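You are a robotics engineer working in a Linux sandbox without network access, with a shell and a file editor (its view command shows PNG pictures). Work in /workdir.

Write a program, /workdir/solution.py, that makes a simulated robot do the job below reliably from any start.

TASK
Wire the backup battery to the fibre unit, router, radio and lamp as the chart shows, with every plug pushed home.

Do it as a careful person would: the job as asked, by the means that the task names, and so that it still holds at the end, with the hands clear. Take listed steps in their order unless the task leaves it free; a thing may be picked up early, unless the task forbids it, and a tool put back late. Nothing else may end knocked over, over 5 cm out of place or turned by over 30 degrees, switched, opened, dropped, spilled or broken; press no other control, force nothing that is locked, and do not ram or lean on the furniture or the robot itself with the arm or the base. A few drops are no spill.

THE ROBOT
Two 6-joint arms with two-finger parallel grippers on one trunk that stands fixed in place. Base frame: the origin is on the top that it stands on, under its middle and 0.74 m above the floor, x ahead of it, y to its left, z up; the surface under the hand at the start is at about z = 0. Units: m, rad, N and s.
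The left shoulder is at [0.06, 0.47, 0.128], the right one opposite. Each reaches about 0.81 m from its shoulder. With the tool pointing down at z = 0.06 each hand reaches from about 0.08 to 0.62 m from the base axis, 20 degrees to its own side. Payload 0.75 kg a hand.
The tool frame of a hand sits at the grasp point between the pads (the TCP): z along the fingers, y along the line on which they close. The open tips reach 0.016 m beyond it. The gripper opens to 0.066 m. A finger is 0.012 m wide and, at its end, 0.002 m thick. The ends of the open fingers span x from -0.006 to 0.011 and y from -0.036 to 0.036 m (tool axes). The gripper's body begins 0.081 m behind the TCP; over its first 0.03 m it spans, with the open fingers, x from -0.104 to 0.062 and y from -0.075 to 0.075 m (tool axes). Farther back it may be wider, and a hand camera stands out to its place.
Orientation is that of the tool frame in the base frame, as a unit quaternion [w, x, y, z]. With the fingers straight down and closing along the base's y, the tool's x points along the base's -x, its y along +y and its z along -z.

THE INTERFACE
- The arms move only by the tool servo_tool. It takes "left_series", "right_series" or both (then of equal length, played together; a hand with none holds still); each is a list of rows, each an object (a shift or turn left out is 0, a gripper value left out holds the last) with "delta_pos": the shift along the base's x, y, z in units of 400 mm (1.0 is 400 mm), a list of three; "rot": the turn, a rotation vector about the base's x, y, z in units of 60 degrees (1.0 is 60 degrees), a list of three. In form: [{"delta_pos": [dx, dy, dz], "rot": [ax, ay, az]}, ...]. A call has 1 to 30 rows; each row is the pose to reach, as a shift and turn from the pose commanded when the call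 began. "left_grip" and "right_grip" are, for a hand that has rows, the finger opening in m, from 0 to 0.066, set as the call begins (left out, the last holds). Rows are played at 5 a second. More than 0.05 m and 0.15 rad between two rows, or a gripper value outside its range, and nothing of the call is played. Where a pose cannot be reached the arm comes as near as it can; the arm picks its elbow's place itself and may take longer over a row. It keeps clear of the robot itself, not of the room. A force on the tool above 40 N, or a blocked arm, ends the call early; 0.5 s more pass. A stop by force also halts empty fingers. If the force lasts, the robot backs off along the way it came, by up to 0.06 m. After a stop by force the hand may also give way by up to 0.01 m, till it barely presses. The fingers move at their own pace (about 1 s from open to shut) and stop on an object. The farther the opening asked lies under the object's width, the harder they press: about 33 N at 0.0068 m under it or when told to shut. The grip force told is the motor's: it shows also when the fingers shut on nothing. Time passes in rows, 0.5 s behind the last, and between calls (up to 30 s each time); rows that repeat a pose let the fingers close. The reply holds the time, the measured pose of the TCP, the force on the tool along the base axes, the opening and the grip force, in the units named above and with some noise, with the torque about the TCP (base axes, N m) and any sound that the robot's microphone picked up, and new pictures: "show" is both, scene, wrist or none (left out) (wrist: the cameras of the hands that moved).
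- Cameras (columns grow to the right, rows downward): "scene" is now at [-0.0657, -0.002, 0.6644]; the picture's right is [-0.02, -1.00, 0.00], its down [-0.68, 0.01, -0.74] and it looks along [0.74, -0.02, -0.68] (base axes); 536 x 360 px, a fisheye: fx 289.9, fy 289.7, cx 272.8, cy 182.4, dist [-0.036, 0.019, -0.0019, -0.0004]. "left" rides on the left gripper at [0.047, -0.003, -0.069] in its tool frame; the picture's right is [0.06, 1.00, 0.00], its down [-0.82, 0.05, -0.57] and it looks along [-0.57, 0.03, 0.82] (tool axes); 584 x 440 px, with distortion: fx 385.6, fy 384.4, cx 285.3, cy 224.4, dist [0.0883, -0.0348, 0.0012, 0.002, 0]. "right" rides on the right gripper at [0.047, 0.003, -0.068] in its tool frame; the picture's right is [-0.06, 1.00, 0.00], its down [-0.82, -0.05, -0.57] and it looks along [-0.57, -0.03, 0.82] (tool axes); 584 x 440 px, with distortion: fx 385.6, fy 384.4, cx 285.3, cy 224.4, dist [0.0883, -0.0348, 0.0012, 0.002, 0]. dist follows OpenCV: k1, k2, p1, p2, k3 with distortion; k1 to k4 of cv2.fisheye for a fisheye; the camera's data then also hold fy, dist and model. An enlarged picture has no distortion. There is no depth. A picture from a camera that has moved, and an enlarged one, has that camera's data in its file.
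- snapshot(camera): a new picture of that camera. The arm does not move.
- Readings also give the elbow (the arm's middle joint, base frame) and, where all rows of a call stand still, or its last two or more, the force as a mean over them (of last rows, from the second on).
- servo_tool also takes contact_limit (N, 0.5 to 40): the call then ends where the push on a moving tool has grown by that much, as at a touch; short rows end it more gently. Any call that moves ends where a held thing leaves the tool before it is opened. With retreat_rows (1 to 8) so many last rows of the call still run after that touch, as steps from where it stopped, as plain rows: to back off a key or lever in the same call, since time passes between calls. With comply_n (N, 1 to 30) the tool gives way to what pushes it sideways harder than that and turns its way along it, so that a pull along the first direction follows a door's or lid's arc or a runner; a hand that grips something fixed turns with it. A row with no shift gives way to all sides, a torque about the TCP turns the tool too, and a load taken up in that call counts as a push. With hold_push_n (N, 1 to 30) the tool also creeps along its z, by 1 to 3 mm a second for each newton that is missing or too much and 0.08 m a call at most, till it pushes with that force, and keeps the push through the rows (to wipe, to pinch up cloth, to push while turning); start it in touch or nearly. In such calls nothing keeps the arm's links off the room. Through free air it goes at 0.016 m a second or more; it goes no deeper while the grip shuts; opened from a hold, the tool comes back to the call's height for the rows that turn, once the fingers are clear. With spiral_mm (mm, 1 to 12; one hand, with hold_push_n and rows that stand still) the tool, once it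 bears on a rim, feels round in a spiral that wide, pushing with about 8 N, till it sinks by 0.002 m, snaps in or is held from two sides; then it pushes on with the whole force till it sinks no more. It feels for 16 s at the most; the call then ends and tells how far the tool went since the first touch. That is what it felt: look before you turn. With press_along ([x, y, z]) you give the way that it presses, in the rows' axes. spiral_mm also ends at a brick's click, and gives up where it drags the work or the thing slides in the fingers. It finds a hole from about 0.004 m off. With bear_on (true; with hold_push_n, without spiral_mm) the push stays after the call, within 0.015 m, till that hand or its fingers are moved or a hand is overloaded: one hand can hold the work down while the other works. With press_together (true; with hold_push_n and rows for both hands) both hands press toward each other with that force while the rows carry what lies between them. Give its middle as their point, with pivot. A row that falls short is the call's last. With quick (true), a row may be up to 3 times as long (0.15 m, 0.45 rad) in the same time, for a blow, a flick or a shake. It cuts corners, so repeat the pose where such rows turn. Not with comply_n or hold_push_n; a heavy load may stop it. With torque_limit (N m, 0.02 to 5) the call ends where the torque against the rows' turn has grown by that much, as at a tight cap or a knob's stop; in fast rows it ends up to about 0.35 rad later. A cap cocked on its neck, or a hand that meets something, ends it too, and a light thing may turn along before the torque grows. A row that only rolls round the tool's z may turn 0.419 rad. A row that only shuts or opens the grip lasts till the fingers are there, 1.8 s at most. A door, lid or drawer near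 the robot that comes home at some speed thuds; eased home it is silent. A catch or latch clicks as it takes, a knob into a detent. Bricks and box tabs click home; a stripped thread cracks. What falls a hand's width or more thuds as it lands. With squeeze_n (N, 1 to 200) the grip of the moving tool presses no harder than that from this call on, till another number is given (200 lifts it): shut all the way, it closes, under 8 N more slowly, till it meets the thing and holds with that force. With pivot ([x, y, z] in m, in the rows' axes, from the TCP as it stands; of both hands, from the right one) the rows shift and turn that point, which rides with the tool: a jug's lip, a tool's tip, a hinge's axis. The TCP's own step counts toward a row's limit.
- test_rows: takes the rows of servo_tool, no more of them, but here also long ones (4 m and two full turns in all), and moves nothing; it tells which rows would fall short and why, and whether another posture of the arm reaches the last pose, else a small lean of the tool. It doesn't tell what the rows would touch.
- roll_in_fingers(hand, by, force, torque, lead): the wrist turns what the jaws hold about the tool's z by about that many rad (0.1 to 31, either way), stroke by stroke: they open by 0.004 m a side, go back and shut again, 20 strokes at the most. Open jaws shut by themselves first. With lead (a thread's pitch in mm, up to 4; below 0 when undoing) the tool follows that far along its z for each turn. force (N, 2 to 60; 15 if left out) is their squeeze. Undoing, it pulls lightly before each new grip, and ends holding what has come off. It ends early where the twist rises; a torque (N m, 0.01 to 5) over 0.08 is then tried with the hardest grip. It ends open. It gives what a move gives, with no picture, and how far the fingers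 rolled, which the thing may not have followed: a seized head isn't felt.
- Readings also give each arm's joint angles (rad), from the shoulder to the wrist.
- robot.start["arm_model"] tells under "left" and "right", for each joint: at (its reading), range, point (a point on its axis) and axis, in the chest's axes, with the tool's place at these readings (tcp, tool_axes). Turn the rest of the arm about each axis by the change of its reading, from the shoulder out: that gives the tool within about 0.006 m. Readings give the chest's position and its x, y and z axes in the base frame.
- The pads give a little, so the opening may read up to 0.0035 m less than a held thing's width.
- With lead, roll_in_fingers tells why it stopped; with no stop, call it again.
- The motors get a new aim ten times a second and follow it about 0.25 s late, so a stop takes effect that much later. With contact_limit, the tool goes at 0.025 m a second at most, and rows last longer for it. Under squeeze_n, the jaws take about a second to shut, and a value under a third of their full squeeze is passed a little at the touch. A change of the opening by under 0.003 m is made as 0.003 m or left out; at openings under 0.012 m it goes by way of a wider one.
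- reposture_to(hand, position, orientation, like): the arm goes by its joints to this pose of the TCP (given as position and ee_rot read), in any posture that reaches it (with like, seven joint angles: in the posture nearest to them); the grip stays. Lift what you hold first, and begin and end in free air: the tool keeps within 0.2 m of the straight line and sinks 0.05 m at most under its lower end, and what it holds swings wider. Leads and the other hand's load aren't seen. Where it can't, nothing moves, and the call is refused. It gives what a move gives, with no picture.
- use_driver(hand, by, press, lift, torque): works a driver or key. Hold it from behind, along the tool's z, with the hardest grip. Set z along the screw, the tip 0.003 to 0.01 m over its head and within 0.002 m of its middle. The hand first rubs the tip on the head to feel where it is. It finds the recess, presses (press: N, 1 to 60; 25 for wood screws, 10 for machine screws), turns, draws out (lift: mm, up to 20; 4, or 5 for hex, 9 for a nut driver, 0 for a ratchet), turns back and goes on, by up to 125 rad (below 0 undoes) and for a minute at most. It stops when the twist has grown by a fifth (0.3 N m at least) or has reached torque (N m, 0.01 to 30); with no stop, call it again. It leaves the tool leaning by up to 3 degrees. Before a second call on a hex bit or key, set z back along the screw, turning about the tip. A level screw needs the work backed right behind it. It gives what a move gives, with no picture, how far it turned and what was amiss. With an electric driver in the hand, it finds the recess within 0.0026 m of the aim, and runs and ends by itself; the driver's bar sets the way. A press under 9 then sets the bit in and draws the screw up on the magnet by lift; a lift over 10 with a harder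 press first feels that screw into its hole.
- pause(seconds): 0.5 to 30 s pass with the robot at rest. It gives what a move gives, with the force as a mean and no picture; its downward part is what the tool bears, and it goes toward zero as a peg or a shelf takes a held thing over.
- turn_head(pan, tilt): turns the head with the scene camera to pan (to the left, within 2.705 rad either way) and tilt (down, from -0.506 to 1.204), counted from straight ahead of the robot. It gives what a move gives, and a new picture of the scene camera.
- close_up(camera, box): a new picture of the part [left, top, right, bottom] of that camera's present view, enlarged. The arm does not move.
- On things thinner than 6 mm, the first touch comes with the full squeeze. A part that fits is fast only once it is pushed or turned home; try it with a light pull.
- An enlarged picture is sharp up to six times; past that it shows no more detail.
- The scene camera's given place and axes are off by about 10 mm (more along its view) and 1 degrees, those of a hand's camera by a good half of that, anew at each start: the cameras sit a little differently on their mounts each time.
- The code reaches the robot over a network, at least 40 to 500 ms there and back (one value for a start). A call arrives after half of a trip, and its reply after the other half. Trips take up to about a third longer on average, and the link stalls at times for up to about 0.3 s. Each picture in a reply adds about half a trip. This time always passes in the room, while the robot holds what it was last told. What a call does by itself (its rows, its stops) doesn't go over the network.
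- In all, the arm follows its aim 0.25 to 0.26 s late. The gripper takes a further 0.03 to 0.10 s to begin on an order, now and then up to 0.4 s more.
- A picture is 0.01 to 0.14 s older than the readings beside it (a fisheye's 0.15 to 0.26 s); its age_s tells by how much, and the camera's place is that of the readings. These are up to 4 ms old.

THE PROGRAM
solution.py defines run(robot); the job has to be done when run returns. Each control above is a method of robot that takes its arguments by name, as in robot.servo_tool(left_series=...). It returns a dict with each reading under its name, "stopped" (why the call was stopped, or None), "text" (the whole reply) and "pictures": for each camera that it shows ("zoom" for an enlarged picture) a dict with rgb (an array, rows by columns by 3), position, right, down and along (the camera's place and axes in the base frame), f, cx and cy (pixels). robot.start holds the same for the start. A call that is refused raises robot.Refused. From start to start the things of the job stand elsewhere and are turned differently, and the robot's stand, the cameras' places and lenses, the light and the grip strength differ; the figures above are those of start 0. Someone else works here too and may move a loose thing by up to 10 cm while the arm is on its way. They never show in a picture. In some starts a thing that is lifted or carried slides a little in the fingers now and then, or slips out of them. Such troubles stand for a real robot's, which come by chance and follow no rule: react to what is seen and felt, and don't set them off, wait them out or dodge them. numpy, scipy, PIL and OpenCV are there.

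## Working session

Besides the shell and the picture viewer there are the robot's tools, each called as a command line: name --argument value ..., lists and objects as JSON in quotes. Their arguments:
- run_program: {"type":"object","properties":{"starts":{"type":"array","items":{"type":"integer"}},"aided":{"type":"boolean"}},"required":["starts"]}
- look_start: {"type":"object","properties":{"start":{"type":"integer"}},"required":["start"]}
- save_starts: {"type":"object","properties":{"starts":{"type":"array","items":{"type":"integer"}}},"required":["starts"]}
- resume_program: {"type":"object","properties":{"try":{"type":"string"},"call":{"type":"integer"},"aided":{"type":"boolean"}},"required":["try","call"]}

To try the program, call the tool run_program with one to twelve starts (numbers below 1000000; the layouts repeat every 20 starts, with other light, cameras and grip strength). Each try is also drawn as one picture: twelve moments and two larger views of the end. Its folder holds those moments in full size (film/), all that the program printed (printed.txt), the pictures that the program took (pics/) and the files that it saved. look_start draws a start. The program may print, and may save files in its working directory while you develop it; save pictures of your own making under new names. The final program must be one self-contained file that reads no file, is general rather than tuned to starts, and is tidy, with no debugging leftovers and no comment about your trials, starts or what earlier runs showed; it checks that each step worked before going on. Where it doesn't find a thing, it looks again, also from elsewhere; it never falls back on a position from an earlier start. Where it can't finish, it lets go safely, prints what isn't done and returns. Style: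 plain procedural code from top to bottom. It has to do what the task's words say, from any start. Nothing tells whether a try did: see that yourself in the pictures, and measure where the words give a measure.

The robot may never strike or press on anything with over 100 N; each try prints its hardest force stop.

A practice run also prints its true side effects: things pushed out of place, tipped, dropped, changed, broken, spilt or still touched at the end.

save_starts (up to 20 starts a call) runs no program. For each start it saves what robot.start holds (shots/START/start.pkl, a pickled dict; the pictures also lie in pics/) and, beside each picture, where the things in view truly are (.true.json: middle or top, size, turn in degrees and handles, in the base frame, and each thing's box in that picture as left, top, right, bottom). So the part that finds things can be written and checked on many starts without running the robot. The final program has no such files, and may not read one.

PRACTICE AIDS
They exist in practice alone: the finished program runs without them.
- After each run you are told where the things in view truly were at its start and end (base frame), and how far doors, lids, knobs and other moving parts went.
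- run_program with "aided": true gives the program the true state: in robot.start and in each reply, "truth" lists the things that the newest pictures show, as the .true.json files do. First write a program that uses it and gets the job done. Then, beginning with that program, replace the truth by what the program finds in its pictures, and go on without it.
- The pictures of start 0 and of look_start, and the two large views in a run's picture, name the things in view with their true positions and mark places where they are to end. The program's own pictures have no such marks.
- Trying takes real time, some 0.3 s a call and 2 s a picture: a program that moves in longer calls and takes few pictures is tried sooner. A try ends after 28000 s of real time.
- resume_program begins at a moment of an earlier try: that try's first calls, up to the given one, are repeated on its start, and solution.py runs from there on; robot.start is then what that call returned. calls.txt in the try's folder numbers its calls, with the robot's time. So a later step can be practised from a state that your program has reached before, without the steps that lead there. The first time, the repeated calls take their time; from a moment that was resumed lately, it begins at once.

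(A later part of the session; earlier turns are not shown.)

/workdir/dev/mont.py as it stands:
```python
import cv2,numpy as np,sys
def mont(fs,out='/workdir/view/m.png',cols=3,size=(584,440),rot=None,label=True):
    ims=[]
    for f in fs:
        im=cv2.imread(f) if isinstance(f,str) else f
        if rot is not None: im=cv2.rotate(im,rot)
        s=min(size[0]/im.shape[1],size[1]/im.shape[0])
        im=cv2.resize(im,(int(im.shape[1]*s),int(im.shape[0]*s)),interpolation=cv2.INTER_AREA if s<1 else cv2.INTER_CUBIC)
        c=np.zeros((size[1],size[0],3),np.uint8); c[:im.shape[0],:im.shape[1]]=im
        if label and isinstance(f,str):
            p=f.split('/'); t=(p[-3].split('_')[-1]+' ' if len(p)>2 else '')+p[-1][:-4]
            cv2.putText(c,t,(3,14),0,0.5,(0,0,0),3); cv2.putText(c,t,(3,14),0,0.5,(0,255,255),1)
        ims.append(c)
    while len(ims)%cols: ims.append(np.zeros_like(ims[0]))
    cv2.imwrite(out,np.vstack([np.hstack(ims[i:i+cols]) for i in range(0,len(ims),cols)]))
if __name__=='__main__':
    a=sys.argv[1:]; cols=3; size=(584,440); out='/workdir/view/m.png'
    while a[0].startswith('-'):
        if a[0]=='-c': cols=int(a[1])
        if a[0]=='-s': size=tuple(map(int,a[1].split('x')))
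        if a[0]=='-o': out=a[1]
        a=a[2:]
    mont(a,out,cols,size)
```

```bash
cd /workdir && cat src/p3_fit.py src/p8_push.py
```

```text
# ---------------------------------------------------------------- fitting shapes to edges
# A shape is a list of convex parts (corners, mix). The mix weighs red, green and blue so that the
# part is brighter than what lies around it; ANY_MIX stands for an edge of any colour.

ANY_MIX = (0.0, 0.0, 0.0)
HOLE_MIX = (-0.33, -0.33, -0.33)


def placed(corners, place, axes):
    return place + np.asarray(corners) @ axes.T


def box(xs, ys, zs):
    return np.array([[x, y, z] for x in xs for y in ys for z in zs], float)


def hull_of(view, corners):
    """The corners on the outline of a convex part, their pixels, and the outward normal of each side."""
    pixels = project(view, corners)
    ring = cv2.convexHull(pixels.astype(np.float32), returnPoints=False)[:, 0]
    sides = np.roll(pixels[ring], -1, axis=0) - pixels[ring]
    lengths = np.maximum(np.linalg.norm(sides, axis=1), 1e-9)
    return corners[ring], pixels[ring], sides[:, ::-1] * [1, -1] / lengths[:, None], lengths


def outline(view, parts, place, axes, spacing, covers):
    """Points on the outlines of the parts that nothing covers, with their outward normals and mixes."""
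    hulls = [hull_of(view, placed(corners, place, axes)) for corners, _ in parts]
    covers, found = [hull_of(view, corners) for corners in covers], []
    for hull, (_, mix) in zip(hulls, parts):
        ring, _, normals, lengths = hull
        marks = np.r_[0, np.cumsum(lengths)]
        along = np.arange(spacing / 2, min(marks[-1], 4000), spacing)
        side = np.searchsorted(marks, along) - 1
        share = ((along - marks[side]) / lengths[side])[:, None]
        points = ring[side] * (1 - share) + np.roll(ring, -1, axis=0)[side] * share
        pixels = project(view, points)
        shown = np.all((pixels > 3) & (pixels < np.array(view.rgb.shape[1::-1]) - 4), axis=1)
        for _, rim, outward, _ in covers + [other for other in hulls if other is not hull and mix is not HOLE_MIX]:
            shown &= ((pixels[:, None] - rim) * outward).sum(2).max(1) > 2.5
        found.append(np.c_[points, normals[side], np.tile(mix, (len(side), 1))][shown])
    return np.split(np.concatenate(found), [3, 5], axis=1)


def edge_strength(drop, mixes):
    return np.where(mixes.any(-1), (drop * mixes).sum(-1), 0.6 * np.linalg.norm(drop, axis=-1))


def slide_shape(view, parts, place, axes, reach, contrast, depths=(0.0,), covers=()):
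    """Try the shape at all shifts across the line of sight; gives the share of edges met at the best, and its place."""
    sight = unit(place - view.place)
    best = (0.0, place)
    for depth in depths:
        moved = place + depth * sight
        scale = view.focal[0] / ((moved - view.place) @ view.axes[:, 2])
        stride = max(1.5, reach * scale / 22)
        points, normals, mixes = outline(view, parts, moved, axes, max(0.0018 * scale, 3.0), covers)
        if len(points) < 8:
            continue
        pixels, normals = project(view, points), normals * (1 + stride)
        steps = np.arange(-reach * scale, reach * scale + stride, stride)
        shifts = np.stack(np.meshgrid(steps, steps), -1).reshape(-1, 1, 2)
        drop = sample(view.smooth, shifts + pixels - normals) - sample(view.smooth, shifts + pixels + normals)
        scores = np.clip(edge_strength(drop, mixes) / contrast, -0.3, 1).mean(1)
        if scores.max() > best[0]:
            best = (scores.max(), moved + view.axes[:, :2] @ shifts[scores.argmax(), 0] / scale)
    return best


def find_edges(view, pixels, normals, mixes, reach):
    """How far along each normal the strongest edge lies, and how strong it is."""
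    steps = np.arange(-reach - 1.5, reach + 1.6, 0.5)
    profile = sample(view.smooth, pixels[:, None] + steps[:, None] * normals[:, None])
    drop = edge_strength(profile[:, :-4] - profile[:, 4:], mixes[:, None])
    peak = (drop * (1 - 0.4 * (steps[2:-2] / reach) ** 2))[:, 1:-1].argmax(1) + 1
    before, at, after = (drop[np.arange(len(drop)), peak + k] for k in (-1, 0, 1))
    fine = np.clip(0.25 * (after - before) / np.maximum(2 * at - before - after, 1e-3), -0.5, 0.5)
    return steps[peak + 2] + fine, at


def fit_shape(view, parts, place, axes, spread, contrast, covers=(), reaches=(10, 7, 4, 3, 2, 2)):
    """Lay the outlines on the picture's edges; spread is how far place and turn may be off, in the shape's axes."""
    change, share = np.zeros(6), 0.0
    spread = np.array(spread, float)
    moved, turned = place, axes
    for reach in reaches:
        points, normals, mixes = outline(view, parts, moved, turned, 3.0, covers)
        if len(points) < 20:
            return SimpleNamespace(place=place, axes=axes, share=0.0)
        pixels = project(view, points)
        gaps, strength = find_edges(view, pixels, normals, mixes, reach)
        motions = list(axes.T) + [np.cross(axis, points - moved) for axis in axes.T]
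        slopes = np.transpose([((project(view, points + 1e-5 * motion) - pixels) * normals).sum(1) / 1e-5
                               for motion in motions])
        trust = np.clip(strength / contrast - 0.3, 0, 1)
        step = np.zeros(6)
        for width in (2.0, 1.0, 0.6, 0.5):
            weights = trust * np.maximum(0, 1 - ((gaps - slopes @ step) / (0.6 + width * reach)) ** 2) ** 2
            step = np.linalg.solve(slopes.T * weights @ slopes + np.diag(spread ** -2),
                                   slopes.T @ (weights * gaps) - change / spread ** 2)
        change += step
        moved, turned = place + axes @ change[:3], axes @ turn(change[3:])
        share = np.mean((trust > 0.1) * np.maximum(0, 1 - ((gaps - slopes @ step) / 2.5) ** 2))
    return SimpleNamespace(place=moved, axes=turned, share=share)


# ---------------------------------------------------------------- the shapes of fingers, plugs and sockets

FINGER = np.r_[box((-0.001, 0.009), (0.0, 0.0013), [0.016]), box((-0.0147, 0.0167), (0.0036, 0.0193), [-0.024])]
FINGER_MIX = (-1.0, 0.0, 1.0)
METAL_MIX = (-0.6, 0.0, 1.0)
MIX = {'blue': (-0.5, 0.0, 1.0), 'yellow': (0.5, 0.5, -0.6), 'orange': (1.0, 0.0, -0.6), 'white': (0.0, 0.0, 1.0)}
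BODY = 0.028
# Widths and heights of the body, the metal tip, the socket's plate and its hole; then the tip's length.
KINDS = {'round': SimpleNamespace(body=(0.01244, 0.01244), tip=(0.0055, 0.0055), plate=(0.014, 0.014),
                                  hole=(0.00625, 0.0061), length=0.0093),
         'flat': SimpleNamespace(body=(0.017, 0.010), tip=(0.012, 0.0045), plate=(0.022, 0.014),
                                 hole=(0.01305, 0.0054), length=0.009),
         'small': SimpleNamespace(body=(0.017, 0.010), tip=(0.0083, 0.0026), plate=(0.022, 0.014),
                                  hole=(0.00945, 0.0034), length=0.0065)}


def fingers(width):
    return [(FINGER + Y * width / 2) * [1, side, 1] for side in (1, -1)]


def section(x, size, radius, steps=4):
    """Points round a cross-section with rounded corners, square to the x axis."""
    angles = np.linspace(0, np.pi / 2, steps + 1)
    corner = np.c_[np.full(steps + 1, x), np.array(size) / 2 - radius + radius * np.c_[np.cos(angles), np.sin(angles)]]
    return np.concatenate([corner * [1, y, z] for y in (1, -1) for z in (1, -1)])


def plug_body(kind):
    """The body's corners; the plug's x points out of its tip, from the body's middle."""
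    size, rounding, rings = np.array(KINDS[kind].body), 0.001 if kind == 'round' else 0.0018, []
    for angle in np.linspace(0, np.pi / 2, 4):
        inset = rounding * (1 - np.cos(angle))
        radius = (size[0] / 2 if kind == 'round' else rounding) - inset
        rings.append(section(rounding * (1 - np.sin(angle)) - BODY / 2, size - 2 * inset, radius))
    rear = np.concatenate(rings)
    return np.r_[rear, section(BODY / 2, size, size[0] / 2) if kind == 'round' else rear * [-1, 1, 1]]


def plug_tip(kind):
    size, end = np.array(KINDS[kind].tip), BODY / 2 + KINDS[kind].length
    nose = size / 2 if kind == 'round' else size * [1, 0.5] - [0.0012, 0]
    return np.concatenate([section(x, across, across[0] / 2 if kind == 'round' else 0.0)
                           for x, across in ((BODY / 2, size), (end - 0.002, size), (end, nose))])


def plug_collar(margin=0.0):
    return np.concatenate([section(-BODY / 2 - behind, (2 * radius, 2 * radius), radius)
                           for behind, radius in ((0.0, 0.0036 + margin), (0.011, 0.00275 + 2 * margin))])


def socket_parts(kind):
    """The hole and the plate round it; the socket's x points into it."""
    sizes = KINDS[kind]
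    return [(section(-0.0004, sizes.hole, sizes.hole[1] / 2 if kind == 'round' else 0.0, 8), HOLE_MIX),
            (section(0, sizes.plate, 0.0), ANY_MIX)]


def calibrate_camera(job, hand, view):
    """Find the open fingertips against the table, and from them where the camera sits on the hand."""
    place, axes = view.tool
    parts = [(corners, FINGER_MIX) for corners in fingers(opening(job, hand))]
    _, guess = slide_shape(view, parts, place, axes, 0.016, 30, np.arange(-0.026, 0.027, 0.002))
    fit = fit_shape(view, parts, guess, axes, [0.003] * 3 + [0.004] * 3, 12)
    if fit.share > 0.7:
        job.mount[hand].error = job.mount[hand].error - axes.T @ (fit.place - place)
    return fit.share > 0.7


# ---------------------------------------------------------------- pushing a plug into its socket

# How far a socket may be from where it is thought to be: seen whole, and seen half hidden by the plug.
CLEAR_SPREAD = [0.003] * 3 + [0.03] * 3
HIDDEN_SPREAD = [0.00001, 0.002, 0.002] + [0.0002] * 3
HOME_GAP = 0.0007
# The sideways force (N) that each push adds for every metre that the fingers are off the socket's axis, and its limit.
STEERING, MOST_ASIDE = 1200.0, 5.0


def sight(job, hand, plug, socket, reach, spread):
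    """Look at the socket past a plug, given in the tool's frame; gives the socket as seen, and how the plug stands to it."""
    view = close_up(job, hand, placed(box([0.0], *[(-0.011 - reach, 0.011 + reach)] * 2), socket.place, socket.axes))
    if view is None:
        raise Setback('the socket of the %s is out of view' % socket.name)
    pose = placed(plug.place, *view.tool), view.tool[1] @ plug.axes
    covers = ([placed(corners, *view.tool) for corners in fingers(opening(job, hand))]
              + [placed(corners, *pose) for corners in (plug_body(plug.kind), plug_tip(plug.kind))])
    parts, inwards, ray = socket_parts(socket.kind), socket.axes[:, 0], unit(socket.place - view.place)
    if spread is CLEAR_SPREAD:
        fit = fit_socket(view, socket, reach, covers)
    else:
        _, place = slide_shape(view, parts, socket.place, socket.axes, reach, 40, covers=covers)
        place = place - ray * ((place - socket.place) @ inwards) / (ray @ inwards)
        fit = fit_shape(view, parts, place, socket.axes, spread, 10, covers)
    seen = altered(socket, **vars(fit))
    seen.ray = ray @ seen.axes
    seen.miss = (placed([BODY / 2 + KINDS[plug.kind].length, 0, 0], *pose) - seen.place) @ seen.axes
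    seen.slant = pose[1][:, 0] @ seen.axes
    # Once the tip is in the hole, the upper rim of the body tells how far it has yet to go.
    half = KINDS[plug.kind].body[1] / 2
    rim = (placed([BODY / 2, 0, half], *pose) - seen.place) @ seen.axes
    seen.gap = (rim[2] - half) * seen.ray[0] / seen.ray[2] - rim[0]
    trace(' sight', seen.share, 'miss', seen.miss * 1000, 'gap', seen.gap * 1000, np.degrees(turn_vector(seen.axes.T @ pose[1])), 'at', seen.place * 1000, np.degrees(turn_vector(seen.axes @ INWARDS)), 'F', job.reading[hand + '_contact_force'])
    if seen.share < 0.35:
        raise Setback('the socket of the %s is not in sight' % socket.name)
    return seen


def pose_before(job, hand, held, socket, gap):
    """The tool pose that puts the held plug's tip at a gap from the socket, leant about the tip if the arm needs it."""
    place, axes = tool_for(*plug_before(socket, gap), held)
    tip = placed(held.tip, place, axes)
    for _ in range(2):
        axes = lean_to_reach(job, hand, tip - axes @ held.tip, axes)
    return tip - axes @ held.tip, axes


def tip_from(job, hand, held, socket):
    """Where the readings put the held plug's tip, in the socket's axes."""
    return (placed(held.tip, *tool_pose(job, hand)) - socket.place) @ socket.axes


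def press(job, hand, held, socket, push, aside=(0.0, 0.0)):
    """Aim the joints so that the tip, on the socket's axis, bears in and aside with these forces; gives whether it may."""
    place, axes = tool_for(*plug_before(socket, -tip_from(job, hand, held, socket)[0] - 0.0001 * min(push, 10)), held)
    joints = inverse(hand, place, axes)
    jacobian, force = forward(hand, joints)[2], socket.axes @ np.r_[push, aside]
    job.way[hand] = joint_ways(jacobian, socket.axes[:, 0])
    torques = jacobian.T @ np.r_[force, np.cross(axes @ held.tip, force)]
    aim = joints + SAG + job.trim[hand] + FRICTION * job.way[hand] + torques / STIFFNESS
    try:
        play(job, hand, list(np.linspace(job.aim[hand], aim, 5)[1:]) + [aim])
    except Setback:
        if 'left the tool' in job.reading['stopped']:
            raise
        trace('press stopped', push, job.reading['stopped'][:70])
        return False
    return True


def check_hold(job, hand, held, socket):
    """Look at the held plug again, and make sure that it can be pushed home as it is held."""
    held, length = held_now(job, hand, held), KINDS[held.kind].length
    place, axes = tool_for(*plug_before(socket, -length), held)
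    deep_enough = held.place[2] < (0.018 if held.kind == 'round' else 0.0195)
    tip_ahead = held.tip[0] < -length - 0.006 and not held.backwards
    leans_back = held.axes[2, 0] > np.sin(np.radians(6.5))
    if not (deep_enough and tip_ahead and leans_back and feasible(job, hand, place, axes, -0.01)):
        raise Setback('the %s plug sits badly in the fingers' % held.colour)
    return held


def approach(job, hand, held, socket, deeper):
    """Bring the tip up to the hole in short steps, looking after each; gives the plug as held and the socket as seen."""
    behind, _, above = (job.mount[hand].place - held.tip) @ held.axes
    clear = np.clip(-0.014 * behind / above, 0.018, 0.045)
    travel(job, hand, *pose_before(job, hand, held, socket, clear + 0.012), heights=CARRY_HEIGHTS, pace=0.02)
    held = held_now(job, hand, held)
    seen = altered(socket, place=sight(job, hand, held, socket, 0.022, CLEAR_SPREAD).place)
    for gap, reach in ((clear + 0.006, 0.01), (clear, 0.005)):
        nudge(job, hand, *pose_before(job, hand, held, seen, gap), pace=0.002, gain=0.8)
        seen = sight(job, hand, held, seen, reach, CLEAR_SPREAD)
    socket.place, socket.axes = seen.place, seen.axes
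    held = check_hold(job, hand, held, seen)
    seen.place = seen.place + seen.axes @ seen.ray * deeper / seen.ray[0]
    for gap, gain in ((0.7 * clear, 0.6), (0.011, 0.5), (0.007, 0.35), (0.003, 0.3)):
        nudge(job, hand, *pose_before(job, hand, held, seen, gap), pace=0.001 if gap < 0.012 else 0.002, gain=gain)
        seen = sight(job, hand, held, seen, 0.004, HIDDEN_SPREAD)
    move(job, hand, pose_before(job, hand, held, seen, -0.0015), pace=0.001)
    return held, seen


def settle_on_tip(seen):
    """A tip that is in the hole shows how far along the line of sight the socket truly is."""
    shift = seen.ray * seen.miss[2] / seen.ray[2]
    seen.place, seen.miss = seen.place + seen.axes @ shift, seen.miss - shift


def drive_in(job, hand, held, seen):
    """Push harder and harder, steering the plug straight; gives the socket as seen at the end."""
    now, length = held, KINDS[held.kind].length
    aside, was_home, allowed = np.zeros(2), False, True
    for push in range(5, 27, 3):
        now = held_now(job, hand, now)
        seen = sight(job, hand, now, seen, 0.003, HIDDEN_SPREAD)
        seen.inside = min(seen.miss[0], length - seen.gap) > 0.28 * length
        seen.home = was_home and seen.gap < HOME_GAP
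        slid = (held.place - now.place) @ held.axes[:, 0]
        trace('drive', push - 3, aside, seen.inside, 'slid', slid * 1000)
        trace_state(job, held=held, seen=seen)
        if seen.home or slid > 0.002 or not allowed or push > 23:
            break
        if seen.inside:
            settle_on_tip(seen)
        elif push > 14 or np.linalg.norm(seen.miss[1:]) > (0.003 if push == 5 else 0.0016):
            break
        was_home = seen.inside and seen.gap < HOME_GAP
        grip_off = seen.miss[1:] - (BODY / 2 + length - PUSH_GRIP) * seen.slant[1:]
        aside = np.clip(aside - STEERING * grip_off * (not was_home), -MOST_ASIDE, MOST_ASIDE)
        allowed = press(job, hand, held, seen, push, aside)
    return seen


def insert(job, grip, held, socket):
    """Put the held plug into its socket, push it as far as the grip allows, and let go."""
    hand, deeper = grip.hand, SOCKETS[socket.name][2]
    held.axes = held.axes @ turn(X * np.radians(grip.lean))
    socket.axes, socket.hand = job.tilt[hand] @ job.board.axes @ INWARDS, hand
    for _ in range(5):
        held, seen = approach(job, hand, held, socket, deeper)
        job.holding, socket.filled = 'plugged', True
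        seen = drive_in(job, hand, held, seen)
        press(job, hand, held, seen, 0.0)
        if seen.inside:
            socket.pushes = 2 if seen.home else 0
            return let_go(job, hand)
        # The tip stood on the plate, which shows how far off the plate truly is.
        deeper += np.clip(seen.miss[0] - 0.0005, -0.0007, 0.0007)
        job.holding, socket.filled = 'loose', False
        move(job, hand, pose_before(job, hand, held, seen, 0.015), pace=0.003)
    raise Setback('the %s plug does not find the hole of the %s' % (held.colour, socket.name))


def inspect(job, socket):
    """Look at a socket with the empty hand; gives it as seen, with the plug that sits in it, or None if none does."""
    hand, kind, colour = socket.hand, socket.kind, socket.colour
    grip = stances(job, socket, COLLAR_GRIP, LEANS, [hand])[0]
    place, axes = push_pose(job, socket, grip, -KINDS[kind].length, COLLAR_GRIP)
    travel(job, hand, place - axes[:, 2] * 0.025, axes, grip=0.036, heights=CARRY_HEIGHTS)
    home, axes = plug_before(socket, 0.002 - KINDS[kind].length)
    view = close_up(job, hand, placed(box(*[(-0.026, 0.026)] * 2, [0.0]), home, axes))
    covers = [placed(corners, *view.tool) for corners in fingers(opening(job, hand))]
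    plug = SimpleNamespace(share=0.0)
    for cocked in (0 * Y, -0.15 * Y, 0.15 * Z, -0.15 * Z, 0.15 * Y):
        _, place = slide_shape(view, [(plug_body(kind), MIX[colour])], home, axes @ turn(cocked), 0.011, 40,
                               np.linspace(-0.008, 0.008, 5), covers)
        fit = fit_plug(view, colour, kind, place, axes @ turn(cocked), [0.004] * 3 + [0.03, 0.07, 0.07], covers)
        plug = max(plug, fit, key=lambda candidate: candidate.share)
        if plug.share > 0.85:
            break
    plug.axes = rolled_like(plug.axes, axes)
    tip = (placed([BODY / 2 + KINDS[kind].length, 0, 0], plug.place, plug.axes) - socket.place) @ axes
    trace('inspect', socket.name, vars(grip), plug.share, tip * 1000, np.degrees(turn_vector(axes.T @ plug.axes)))
    if plug.share < 0.5 or np.abs(tip[1:]).max() > 0.01 or not has_colour(view, plug):
        return None
    seen = sight(job, hand, in_tool(view, plug), socket, 0.007, HIDDEN_SPREAD)
    if abs(seen.miss[1]) > 0.002 or abs(seen.miss[2]) > 0.004:
        return None
    settle_on_tip(seen)
    seen.plug, seen.grip = plug, grip
    return seen


def push_from_behind(job, seen):
    """Shut the fingers on the collar of a plug that is not yet home, and push on the back of its body."""
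    hand, inwards = seen.hand, seen.axes[:, 0]
    collar = placed(COLLAR_GRIP * X, seen.plug.place, seen.plug.axes)
    straight = altered(seen.plug, place=collar - inwards * COLLAR_GRIP, axes=seen.axes)
    place, axes = grip_pose(straight, altered(seen.grip, roll=seen.grip.lean), COLLAR_GRIP)
    place = place + axes[:, 2] * 0.001
    set_grip(job, hand, 0.03)
    move(job, hand, (place - inwards * 0.01 - axes[:, 2] * 0.015, axes), (place - inwards * 0.01, axes), pace=0.004)
    for short in (0.006, 0.003, 0.0, 0.0, 0.0, 0.0):
        nudge(job, hand, place - inwards * short, axes, pace=0.001, gain=0.5)
        if np.linalg.norm(tool_pose(job, hand)[0] - place) < 0.002:
            break
    held = in_tool(SimpleNamespace(tool=tool_pose(job, hand)), straight)
    job.holding = 'plugged'
    set_grip(job, hand, 0.0)
    trace('behind', opening(job, hand), (tool_pose(job, hand)[0] - place) @ seen.axes * 1000)
    trace_state(job, held=held, seen=seen)
    if not 0.004 < opening(job, hand) < 0.0085:
        raise Setback('the fingers missed the collar of the %s plug' % held.colour)
    aside = np.zeros(2)
    for push in (6, 10, 14, 17, 20, 23, 26):
        trace(' behind', push, tip_from(job, hand, held, seen) * 1000, aside, job.reading[hand + '_contact_force'])
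        aside = np.clip(aside - STEERING * tip_from(job, hand, held, seen)[1:] * [0.7, 0.3], -MOST_ASIDE, MOST_ASIDE)
        if not press(job, hand, held, seen, push, aside):
            break
    trace(' behind end', tip_from(job, hand, held, seen) * 1000, job.reading[hand + '_contact_force'])
    press(job, hand, held, seen, 0.0)
    let_go(job, hand, 0.026)
```

```bash
cd /workdir && cat dev/t37.py dev/sm.sh dev/tr.sh dev/sub.py dev/b.sh; cat dev/t38.py; ls
```

```text
exec(open('/workdir/dev/off.py').read())
import re,time
def setup(run):
    L={c:f for t,c,f in listing(run)}
    fs=sorted(glob.glob('/workdir/runs/'+run+'/job_*.pkl'),key=lambda f:int(re.findall(r'job_(\d+)',f)[0]))
    d,kw=pickle.load(open(fs[0],'rb')); job=SimpleNamespace(**d)
    return job,L
if __name__=='__main__':
  for s,c,col,kind,hand in [(42,601,'white','small','left'),(42,677,'white','small','left'),(42,1176,'white','small','left'),(43,651,'white','small','left'),(49,578,'white','flat','left'),(43,408,'white','small','left'),(42,124,'blue','round','right'),(40,159,'blue','round','right'),(40,765,'blue','round','right')]:
    job,L=setup('043_start%d'%s); job.reading[hand+'_opening']=0.05
    v=camera_of(job,hand,pic(L[c])); z=camera_of(job,hand,pic(L[c+1]))
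    mid=z.place+z.axes[:,2]*(0.005-z.place[2])/z.axes[2,2]
    t=table_map(job,hand,v,mid,(0.1,0.1)); g=plug_guesses(t,col)
    close_up=lambda *a:z
    print(s,c,[(x.place.round(3),round(bearing_of(x.axes)),round(x.score,2)) for x in g[:2]])
    if not g: continue
    t0=time.time(); recognise_plug(job,hand,g[0],col,[kind]); print('   %.1fs'%(time.time()-t0))
#!/bin/bash
# sm.sh RUN from to [extra pattern]: short summary of a run's trace
for d in /workdir/runs/$1*; do awk -v a=${2:-0} -v b=${3:-99999} '$1>=a && $1<=b' $d/trace.txt | grep -a "SETBACK\| shift \| pick \|behind end\|press stopped\|tip over$4" | sed -E "s/np.float64\(([^)]*)\)/\1/g; s/\{'hand': '(.)[a-z]*', 'facing': ([0-9]+), 'pitch': (-?[0-9]+), 'roll': (-?[0-9]+)[^}]*\}/\1 f\2 p\3 r\4/; s/stopped in row.*\):/:/; s/(0\.[0-9]{3})[0-9]/\1/g; s/^([0-9]+) [0-9]+/\1/" | cut -c1-125; done
#!/bin/bash
# tr.sh RUN colour : truth changes of one colour's plugs
grep -o "^[0-9]* \|$2 [a-z ]*\[[^;]*" /workdir/runs/$1*/truth.txt | tr '\n' ' ' | sed 's/ \([0-9]*\)  /\n\1 /g' | grep $2 | sed "s/$2 //g" | awk '{k=$0; sub(/^[0-9]* /,"",k); if(k!=p) print; p=k}'
def sub(f,a,b):
    s=open('/workdir/src/'+f).read(); assert s.count(a)==1,(f,a,s.count(a)); open('/workdir/src/'+f,'w').write(s.replace(a,b))
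#!/bin/bash
cd /workdir; cat src/p*.py "${@/#/dev/}" > solution.py; python3 -c "exec(open('solution.py').read())" && (python3 -m pyflakes solution.py 2>/dev/null | head; true)
exec(open('/workdir/dev/t37.py').read().replace("__main__","x"))
ims=[]
for s,c,col,kind,hand,gp,b in [(42,602,'white','small','left',(0.383,0.111,0.006),-148),(42,678,'white','small','left',(0.454,0.189,0.006),-98),(42,1177,'white','small','left',(0.441,0.163,0.006),-119),(49,579,'white','flat','left',(0.422,0.103,0.006),170)]:
    job,L=setup('043_start%d'%s); job.reading[hand+'_opening']=0.05
    z=camera_of(job,hand,pic(L[c])); close_up=lambda *a:z
    print('tool',z.tool[0],np.degrees(turn_vector(z.tool[1]@hand_axes(b+180).T)), 'along',z.axes[:,2])
    covers=[placed(k,*z.tool) for k in fingers(0.05)]
    for vec in (TILTS[0],TILTS[1] if s==49 else TILTS[2]):
        ax=turn(Z*np.radians(b))@turn(vec)
        im=z.rgb.copy(); parts=[(plug_body(kind), MIX[col]), (plug_collar(), MIX[col]), (plug_tip(kind), METAL_MIX)]
        draw(im,z,parts,np.array(gp),ax,(255,0,0))
        span=np.linalg.norm(gp-z.place)
        sc,pl=slide_shape(z,parts,np.array(gp),ax,0.006,40,np.arange(-0.03,0.03,0.033*span),covers); draw(im,z,parts,pl,ax,(0,0,255))
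        f=match_plug(z,col,kind,np.array(gp),ax,0.006,covers); draw(im,z,parts,f.place,f.axes); print(s,c,sc,pl,f.share,f.score,f.place,bearing_of(f.axes),np.degrees(np.arcsin(f.axes[2,:2])))
        ims.append(im)
show(ims,4,(400,300))
dev
pics
runs
shots
solution.py
src
src_028
src_031
src_032
src_033
src_035
src_042
src_043
src_044
start0
view
```

```bash
cd /workdir && for s in 60 65 66 69; do echo "== $s"; bash dev/sm.sh 044_start$s 0 99999 | grep -a -n "SETBACK\|tip over\|press stopped" | cut -c1-120 | head -30; done; cat dev/off.py | head -60; cat dev/pc.py
```

```text
== 60
4:69 SETBACK the orange plug cannot be taken this way
8:104 SETBACK the orange plug cannot be taken this way
13:146 tip over [0.488 -0.117 0.005] 120 0 -1
17:223 SETBACK the orange plug cannot be taken this way
23:314 SETBACK the fingers missed the orange plug
30:482 press stopped 14 : the force on the tool passed its limit a
31:501 press stopped 17 : the arm was blocked; the commanded pose 
47:839 press stopped 17 : the arm was blocked; the commanded pose
== 65
5:79 SETBACK the fingers missed the orange plug
9:152 press stopped 17 : the arm was blocked (hand on something o
10:174 press stopped 17 : the arm was blocked; the commanded pose 
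20:353 press stopped 14 : the force on the tool passed its limit 
21:372 press stopped 17 : the arm was blocked; the commanded pose
29:494 SETBACK the yellow plug cannot be taken this way
33:581 press stopped 20 : the force on the tool passed its limit 
35:600 press stopped 23 : the force on the tool passed its limit 
37:618 press stopped 20 : the force on the tool passed its limit 
39:636 press stopped 20 : the force on the tool passed its limit 
41:654 press stopped 20 : the force on the tool passed its limit 
50:888 press stopped 17 : the arm was blocked; the commanded pose
52:912 press stopped 17 : the force on the tool passed its limit a
== 66
4:70 SETBACK the orange plug cannot be taken this way
7:79 SETBACK the orange plug cannot be taken this way
10:89 SETBACK the orange plug cannot be taken this way
17:154 tip over [0.457 0.193 0.005] 90 -30 -1
21:209 SETBACK the orange plug sits badly in the fingers
26:252 tip over [0.502 0.251 0.005] 120 -30 1
33:410 press stopped 20 : the force on the tool passed its limit a
43:564 SETBACK the yellow plug cannot be taken this way
55:905 press stopped 17 : the force on the tool passed its limit a
56:924 press stopped 17 : the force on the tool passed its limit a
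58:942 press stopped 20 : the arm was blocked; the commanded pose 
60:960 press stopped 20 : the arm was blocked; the commanded pose 
== 69
7:261 SETBACK no loose white plug is in sight
22:668 SETBACK the white plug sits badly in the fingers
25:689 SETBACK the left arm stopped: : the force on the tool passed its limit at 40 N (the readings are from after the s
28:713 tip over [0.442 0.219 0.005] 90 -60 -1
30:727 SETBACK the white plug cannot be taken this way
34:798 press stopped 17 : the force on the tool passed its limit a
35:822 press stopped 20 : the arm was blocked; the commanded pose 
import glob,json,pickle,sys,numpy as np,cv2
exec(''.join(open(f).read() for f in sorted(glob.glob('/workdir/src/p*.py'))))
np.set_printoptions(precision=3,suppress=True,linewidth=200)
sys.path.insert(0,'/workdir/dev')
from mont import mont
def pic(f):
    d=json.load(open(f[:-4]+'.json')); d['rgb']=cv2.imread(f)[:,:,::-1].copy(); return d
def offjob(s):
    class R: start=pickle.load(open(f'/workdir/shots/{s%20}/start.pkl','rb'))
    return new_job(R)
def pics(run):
    hand=None
    for f in sorted(glob.glob(f'/workdir/runs/{run}/pics/*.png')):
        k=f.split('_')[-1][:-4]
        if k in('left','right'): hand=k
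        if k!='scene' and '000_' not in f: yield f,hand,k
def show(ims,cols,size=(584,440)): mont([i[:,:,::-1].copy() for i in ims],cols=cols,size=size)
def draw(im,view,parts,place,axes,col=(0,255,0),covers=(),k=1):
    pts=outline(view,parts,place,axes,4.0,covers)[0]
    for u in project(view,pts): cv2.circle(im,tuple((np.round(((u+0.5)*k-0.5)*16)).astype(int)),12,col,-1,cv2.LINE_AA,4)
    return im
ERR={(0,'left'):(-1,-2.1,-6.5),(0,'right'):(4.7,2.8,-6.7),(1,'left'):(-6.9,-2.5,6),(2,'left'):(2.4,-1.8,-6.7),(2,'right'):(-0.6,0.6,-2.3),(3,'left'):(4,-2.9,-8.6),(3,'right'):(11.2,3,-14.2),(4,'left'):(5.1,-.9,-5.8),(5,'left'):(-9.8,3,6.1),(6,'left'):(-.8,7.2,-.4),(6,'right'):(-.8,.4,-.4),(7,'left'):(-7.4,2.3,5.6),(7,'right'):(-3.1,-6.9,-2.2),(8,'left'):(-2.2,1.1,-4.2),(9,'left'):(2.4,-.3,-7.1),(9,'right'):(-4.8,4.1,5.9)}
def caljob(s):
    job=offjob(s)
    for h in HANDS: job.mount[h].error=np.array(ERR.get((s,h),(0,0,0)))/1000
    job.board=SimpleNamespace(place=np.array([0.3,0,0]),axes=np.eye(3))
    return job
PAL=np.array([[0,0,255],[255,255,0],[255,100,0],[255,255,255],[0,0,0]],np.uint8)
def trace(*a): print(*a)
def trace_state(*a,**k): pass
def trace_servo(*a,**k): pass
from pv import listing
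def at(run,t): return pic(min(listing(run),key=lambda l:abs(l[0]-t))[2])

_camera_of=camera_of; _tool_pose=tool_pose
def camera_of(job,hand,picture):
    global tool_pose
    l,_,r=np.linalg.svd(np.c_[picture['right'], picture['down'], picture['along']]); ta=l@r@job.mount[hand].axes.T
    tool_pose=lambda j,h:(np.array(picture['position'])-ta@job.mount[hand].place,ta)
    v=_camera_of(job,hand,picture); tool_pose=_tool_pose
    return v
# pc.py [-c n] [-s WxH] RUN:call,call ...   montage by call number
import sys,os,cv2
sys.path.insert(0,'/workdir/dev')
from pv import listing
from mont import mont
a=sys.argv[1:]; cols=4; size=(438,330)
while a[0].startswith('-'):
    if a[0]=='-c': cols=int(a[1])
    if a[0]=='-s': size=tuple(map(int,a[1].split('x')))
    a=a[2:]
ims=[]
for x in a:
    run,cs=x.split(':'); L=listing(run)
    for c in cs.split(','):
        if '-' in c: lo,hi=map(int,c.split('-')); sel=[l for l in L if lo<=l[1]<=hi]
        else: sel=[min(L,key=lambda l:abs(l[1]-int(c)))]
        for t,c,f in sel:
            im=cv2.resize(cv2.imread(f),size,interpolation=cv2.INTER_AREA); s='%s c%d'%(run,c)
            cv2.putText(im,s,(3,14),0,0.5,(0,0,0),3); cv2.putText(im,s,(3,14),0,0.5,(0,255,255),1); ims.append(im)
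if os.path.exists('/workdir/view/m.png'): os.remove('/workdir/view/m.png')
mont(ims,cols=cols,size=size)
```

```bash
cd /workdir && awk '{print}' runs/044_start62/trace.txt | grep -a "recognise\|SETBACK\| look \| pick \| shift \|tip over\| held " | sed -E "s/np.float64\(([^)]*)\)/\1/g; s/\{'hand': '(.)[a-z]*', 'facing': ([0-9]+), 'pitch': (-?[0-9]+), 'roll': (-?[0-9]+)[^}]*\}/\1 f\2 p\3 r\4/; s/(0\.[0-9]{3})[0-9]/\1/g" | cut -c1-150 | head -90
```

```text
41 83 look left 0.224 []
43 86 look left 0.075 [[0.460 0.098 1.566]]
44 86 recognise orange round 1.536 0.996 lead 0.839 [0.460 0.097 0.003] bearing 76.96 tilt [-2.833 2.117] 2
46 91 shift [0.460 0.097 0.003] 76.96 to [0.412 0.424 0.006] -170 l f0 p0 r0
49 94 recognise orange round 1.417 0.944 lead 1.417 [0.473 0.099 0.009] bearing 77.54 tilt [-4.096 0.434] 3
49 94 pick orange round l f0 p0 r0 [0.473 0.099 0.009] 77.54 0.000 [0 0] [0 0]
51 97 recognise orange round 1.426 0.931 lead 1.426 [0.475 0.100 0.010] bearing 77.69 tilt [-3.167 -0.074] 3
69 138 look left 0.025 [[0.483 0.051 1.572]]
70 138 recognise orange flat 1.583 0.949 lead 0.824 [0.482 0.051 0.005] bearing -72.18 tilt [6.121 0.875] 2
74 147 recognise orange flat 1.584 0.93 lead 1.584 [0.496 0.055 0.010] bearing -71.02 tilt [-2.125 -3.431] 1
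74 147 pick orange flat l f180 p10 r0 [0.496 0.055 0.010] -71.02 -0.005 [0 45] [0 5]
76 149 recognise orange flat 1.474 0.927 lead 1.474 [0.496 0.055 0.009] bearing -72.51 tilt [-3.179 -4.671] 1
82 158 held 0.952 [-2.892 -0.041 12.85] [-25.83 -0.355 11.23] [3.256 -4.008 0.898] 0.016
84 163 held 0.913 [-2.742 0.090 12.41] [-25.7 0.015 11.02] [1.711 -3.456 0.239] 0.016
90 168 held 0.925 [-2.814 0.121 12.62] [-25.75 0.147 10.86] [0.753 -4.384 -0.035] 0.016
90 168 SETBACK the orange plug sits badly in the fingers
96 179 look left -0.000 [[0.424 -0.051 1.6]]
97 179 recognise orange flat 1.645 0.980 lead 0.778 [0.427 -0.045 0.011] bearing -132.5 tilt [0.607 -2.308] 2
99 182 shift [0.427 -0.045 0.011] -132.5 to [0.412 0.024 0.005] -145 r f0 p20 r-10
105 194 recognise orange flat 1.535 0.847 lead 1.535 [0.443 -0.055 0.006] bearing -136.6 tilt [0.487 0.504] 1
105 194 pick orange flat r f0 p0 r0 [0.443 -0.055 0.006] -136.6 -0.009 [46 0] [25 0]
107 196 recognise orange flat 1.449 0.914 lead 1.449 [0.445 -0.050 0.004] bearing -136.8 tilt [-3.297 12.2] 3
121 224 look right 0.024 [[0.426 0.011 1.246] [0.333 0.182 1.165]]
122 224 recognise orange flat 0.823 0.891 lead 0.300 [0.429 0.008 0.002] bearing 2.677 tilt [-2.474 15.12] 9
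123 224 recognise orange round 0.523 0.426 lead 0.128 [0.358 0.131 0.056] bearing 79.63 tilt [11.78 2.031] 9
125 231 look right -0.126 []
130 243 look left 0.174 []
134 254 look right -0.276 []
138 264 look left 0.324 [[0.416 0.428 1.582]]
139 264 recognise orange round 1.559 0.994 lead 1.044 [0.415 0.427 -0.002] bearing 88.44 tilt [-5.864 -4.479] 2
144 277 look right -0.051 [[0.431 0.011 1.173] [0.335 0.116 1.121]]
145 277 recognise orange flat 0.817 0.873 lead 0.178 [0.434 0.008 0.001] bearing 0.280 tilt [4.055 14.1] 9
146 277 recognise orange round 0.727 0.635 lead 0.200 [0.331 0.129 -0.009] bearing 83.39 tilt [3.754 -3.086] 9
152 295 look left 0.099 [[0.402 0.011 1.523]]
153 295 recognise orange flat 1.419 0.971 lead 0.078 [0.402 0.010 -0.004] bearing -174.2 tilt [7.332 75.15] 9
155 299 shift [0.403 0.012 0.003] -174.2 to [0.412 0.069 0.005] -120 r f0 p20 r-20
162 312 recognise orange flat 0.749 0.841 lead 0.749 [0.437 0.016 -0.026] bearing 3.988 tilt [-5.882 76.81] 6
163 312 recognise orange flat 0.623 0.536 lead 0.623 [0.421 0.006 -0.002] bearing 3.292 tilt [-5.58 0.967] 6
163 312 SETBACK the orange plug is no longer where it was
169 328 look right 0.012 [[0.334 0.178 1.242] [0.427 0.011 1.208]]
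170 328 recognise orange flat 0.817 0.908 lead 0.305 [0.431 0.007 0.005] bearing 1.852 tilt [-0.199 67.86] 9
171 328 recognise orange round 0.825 0.733 lead 0.391 [0.341 0.168 0.014] bearing 78.1 tilt [14.44 -2.093] 9
173 334 look right -0.138 []
178 347 look left 0.161 []
182 357 look right -0.288 []
186 367 look left 0.311 [[0.415 0.426 1.582]]
187 367 recognise orange round 1.553 0.986 lead 1.068 [0.415 0.426 0.000] bearing 89.16 tilt [-8.767 0.660] 2
192 380 look right -0.063 [[0.432 0.012 1.191]]
193 380 recognise orange flat 0.834 0.902 lead 0.187 [0.435 0.010 0.001] bearing -0.793 tilt [6.838 13.47] 9
199 397 look left 0.087 [[0.401 0.012 1.545]]
200 397 recognise orange flat 1.422 0.968 lead 0.187 [0.401 0.010 -0.005] bearing -173.9 tilt [6.87 75.56] 3
202 400 shift [0.403 0.012 0.003] -173.9 to [0.412 0.069 0.005] -95 l f0 p0 r0
206 410 recognise orange flat 1.213 0.879 lead 1.213 [0.420 0.017 0.018] bearing -174 tilt [4.173 -66.52] 6
206 410 pick orange flat l f0 p-10 r10 [0.420 0.017 0.018] -174 -0.009 [11 0] [11 0]
208 413 recognise orange flat 1.41 0.975 lead 1.41 [0.421 0.018 0.015] bearing -173.6 tilt [2.269 78.36] 6
213 422 SETBACK there is no room to tip the orange plug over
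220 439 look left 0.012 [[0.400 0.010 1.578]]
221 439 recognise orange flat 1.409 0.965 lead 0.204 [0.400 0.009 -0.004] bearing -176.3 tilt [12.04 72.2] 9
223 443 shift [0.401 0.011 0.003] -176.3 to [0.412 0.069 0.005] -145 l f0 p0 r0
228 455 recognise orange flat 1.12 0.883 lead 1.12 [0.426 0.012 0.006] bearing -172.6 tilt [1.08 80.86] 6
228 455 pick orange flat l f0 p0 r20 [0.426 0.012 0.006] -172.6 0.004 [0 0] [0 0]
230 458 recognise orange flat 0.978 0.742 lead 0.978 [0.424 0.018 0.011] bearing -171 tilt [-4.208 78.74] 6
235 468 tip over [0.412 0.069 0.005] 120 0 1
245 495 look left 0.069 [[0.378 0.053 1.517]]
246 495 recognise orange round 1.382 0.898 lead 0.036 [0.374 0.050 -0.011] bearing 160.7 tilt [3.948 2.219] 9
249 501 recognise orange flat 1.091 0.924 lead 1.091 [0.387 0.062 0.004] bearing 159.5 tilt [7.595 82.4] 6
249 501 pick orange flat l f180 p10 r-24 [0.387 0.062 0.004] 159.5 -0.005 [29 11] [7 3]
249 501 SETBACK the orange plug cannot be taken this way
254 510 shift [0.387 0.062 0.004] 159.5 to [0.412 0.069 0.005] -120 l f0 p0 r0
258 520 recognise orange flat 1.162 0.863 lead 1.162 [0.407 0.045 -0.013] bearing 162.8 tilt [-1.79 86.17] 6
258 520 pick orange flat l f0 p0 r10 [0.407 0.045 -0.013] 162.8 -0.005 [0 0] [0 0]
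260 523 recognise orange flat 0.879 0.749 lead 0.879 [0.414 0.050 -0.018] bearing 161 tilt [8.094 5.065] 6
263 529 SETBACK the left arm stopped: stopped in row 7 (left hand): the force on the tool passed its limit at 54 N (the readings are from after the st
269 543 look left 0.062 [[0.380 0.053 1.519]]
270 543 recognise orange flat 1.348 0.953 lead 0.170 [0.378 0.052 -0.003] bearing 160.1 tilt [7.003 75.4] 9
272 546 shift [0.380 0.053 0.003] 160.1 to [0.427 0.084 0.005] -95 l f0 p0 r0
276 556 recognise orange flat 0.966 0.777 lead 0.966 [0.403 0.050 -0.007] bearing 159.5 tilt [8.636 81.21] 6
276 556 pick orange flat l f0 p-10 r10 [0.403 0.050 -0.007] 159.5 0.000 [0 0] [0 0]
278 559 recognise orange flat 0.935 0.775 lead 0.935 [0.402 0.054 0.008] bearing 159.5 tilt [6.932 -58.44] 6
283 569 SETBACK there is no room to tip the orange plug over
290 585 look left 0.053 [[0.370 0.051 1.504]]
291 585 recognise orange round 1.382 0.927 lead 0.020 [0.361 0.047 -0.024] bearing 151.7 tilt [2.072 1.866] 9
293 589 shift [0.370 0.051 0.003] 151.7 to [0.397 0.054 0.005] -145 l f0 p0 r0
297 598 recognise orange flat 1.059 0.771 lead 1.059 [0.388 0.055 0.024] bearing 152.2 tilt [-1.476 88.52] 6
297 598 pick orange flat l f0 p-10 r10 [0.388 0.055 0.024] 152.2 0.008 [0 0] [0 0]
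299 601 recognise orange flat 1.17 0.886 lead 1.17 [0.388 0.055 0.018] bearing 152.2 tilt [1.185 -71.39] 6
304 611 tip over [0.397 0.054 0.005] 120 0 1
314 638 look left 0.054 [[0.375 0.028 1.567]]
315 638 recognise orange round 1.464 0.875 lead 0.976 [0.380 0.029 0.010] bearing 152.5 tilt [4.783 0.571] 2
321 652 look right -0.096 [[0.411 0.031 1.357]]
```

```bash
cd /workdir && python3 dev/pc.py -c 4 -s 400x300 044_start62:122,145,153,162,170,206,208,228,246,249,258,260,291,297,315,321; bash dev/tr.sh 044_start62 orange | cut -c1-170 | head -30
```

```text
1  flat [0.496, -0.379, 0.005] y180 t90 h11 round [0.478, 0.097, 0.006] y-14 t90 h12
2 flat [0.496, -0.379, 0.005] y180 t90 h11 round [0.478, 0.097, 0.006] y-14 t90 h12
55 flat [0.496, -0.379, 0.005] y180 t90 h11 round [0.478, 0.097, 0.006] y-15 t90 h13
56 flat [0.496, -0.379, 0.005] y-180 t90 h11 round [0.477, 0.098, 0.04] y-14 t90 h12
57 flat [0.484, 0.017, 0.005] y-173 t90 h11 round [0.514, 0.493, 0.112] y-14 t92 h13
58 flat [0.497, 0.056, 0.005] y-171 t90 h11 round [0.516, 0.531, 0.116] y-14 t92 h13
59 flat [0.498, 0.054, 0.005] y-168 t90 h11 round [0.517, 0.531, 0.06] y-15 t92 h14
60 flat [0.499, 0.051, 0.005] y-164 t90 h11 round [0.51, 0.442, 0.046] y97 t87 h15
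61 flat [0.499, 0.051, 0.005] y-164 t90 h11 round [0.416, 0.425, 0.025] y96 t86 h16
62 flat [0.499, 0.051, 0.005] y-163 t90 h11 round [0.415, 0.425, 0.01] y96 t87 h15
63 flat [0.499, 0.051, 0.005] y-163 t90 h11 round [0.415, 0.428, 0.006] y96 t90 h13
79 flat [0.499, 0.05, 0.007] y-163 t97 h16 round [0.415, 0.428, 0.006] y96 t90 h13
80 flat [0.497, 0.048, 0.007] y-166 t98 h17 round [0.415, 0.428, 0.006] y96 t90 h13
81 flat [0.497, 0.049, 0.039] y-165 t97 h17 round [0.415, 0.428, 0.006] y96 t90 h13
82 flat [0.497, 0.049, 0.039] y-165 t97 h16 round [0.415, 0.428, 0.006] y96 t90 h13
83 flat [0.378, 0.0, 0.036] y92 t89 h13 round [0.424, 0.432, 0.006] y29 t90 h16
84 flat [0.378, 0.001, 0.035] y92 t89 h13 round [0.424, 0.432, 0.006] y29 t90 h16
85 flat [0.378, 0.001, 0.035] y92 t89 h12 round [0.424, 0.432, 0.006] y29 t90 h16
86 flat [0.365, 0.008, 0.044] y91 t89 h12 round [0.423, 0.432, 0.006] y29 t90 h16
88 flat [0.356, 0.005, 0.044] y90 t90 h11 round [0.424, 0.432, 0.006] y29 t90 h16
91 flat [0.421, -0.004, 0.032] y91 t85 h17 round [0.429, 0.426, 0.006] y31 t90 h17
92 flat [0.442, -0.044, 0.006] y136 t86 h13 round [0.428, 0.426, 0.006] y32 t90 h15
111 flat [0.444, -0.045, 0.006] y136 t88 h13 round [0.428, 0.426, 0.006] y31 t90 h15
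112 flat [0.442, -0.045, 0.038] y136 t88 h12 round [0.429, 0.426, 0.006] y30 t90 h15
113 flat [0.506, 0.093, 0.051] y130 t54 h39 round [0.442, 0.438, 0.007] y11 t91 h15
114 flat [0.406, 0.024, 0.021] y127 t68 h31 round [0.435, 0.438, 0.006] y-4 t90 h16
115 flat [0.405, 0.024, 0.012] y127 t68 h30 round [0.435, 0.439, 0.006] y-4 t90 h16
116 flat [0.409, 0.024, 0.012] y107 t73 h30 round [0.435, 0.438, 0.006] y-4 t90 h16
117 flat [0.424, 0.014, 0.01] y96 t90 h19 round [0.436, 0.438, 0.006] y-4 t90 h17
210 flat [0.423, 0.014, 0.01] y96 t90 h19 round [0.436, 0.438, 0.006] y-4 t90 h17
```

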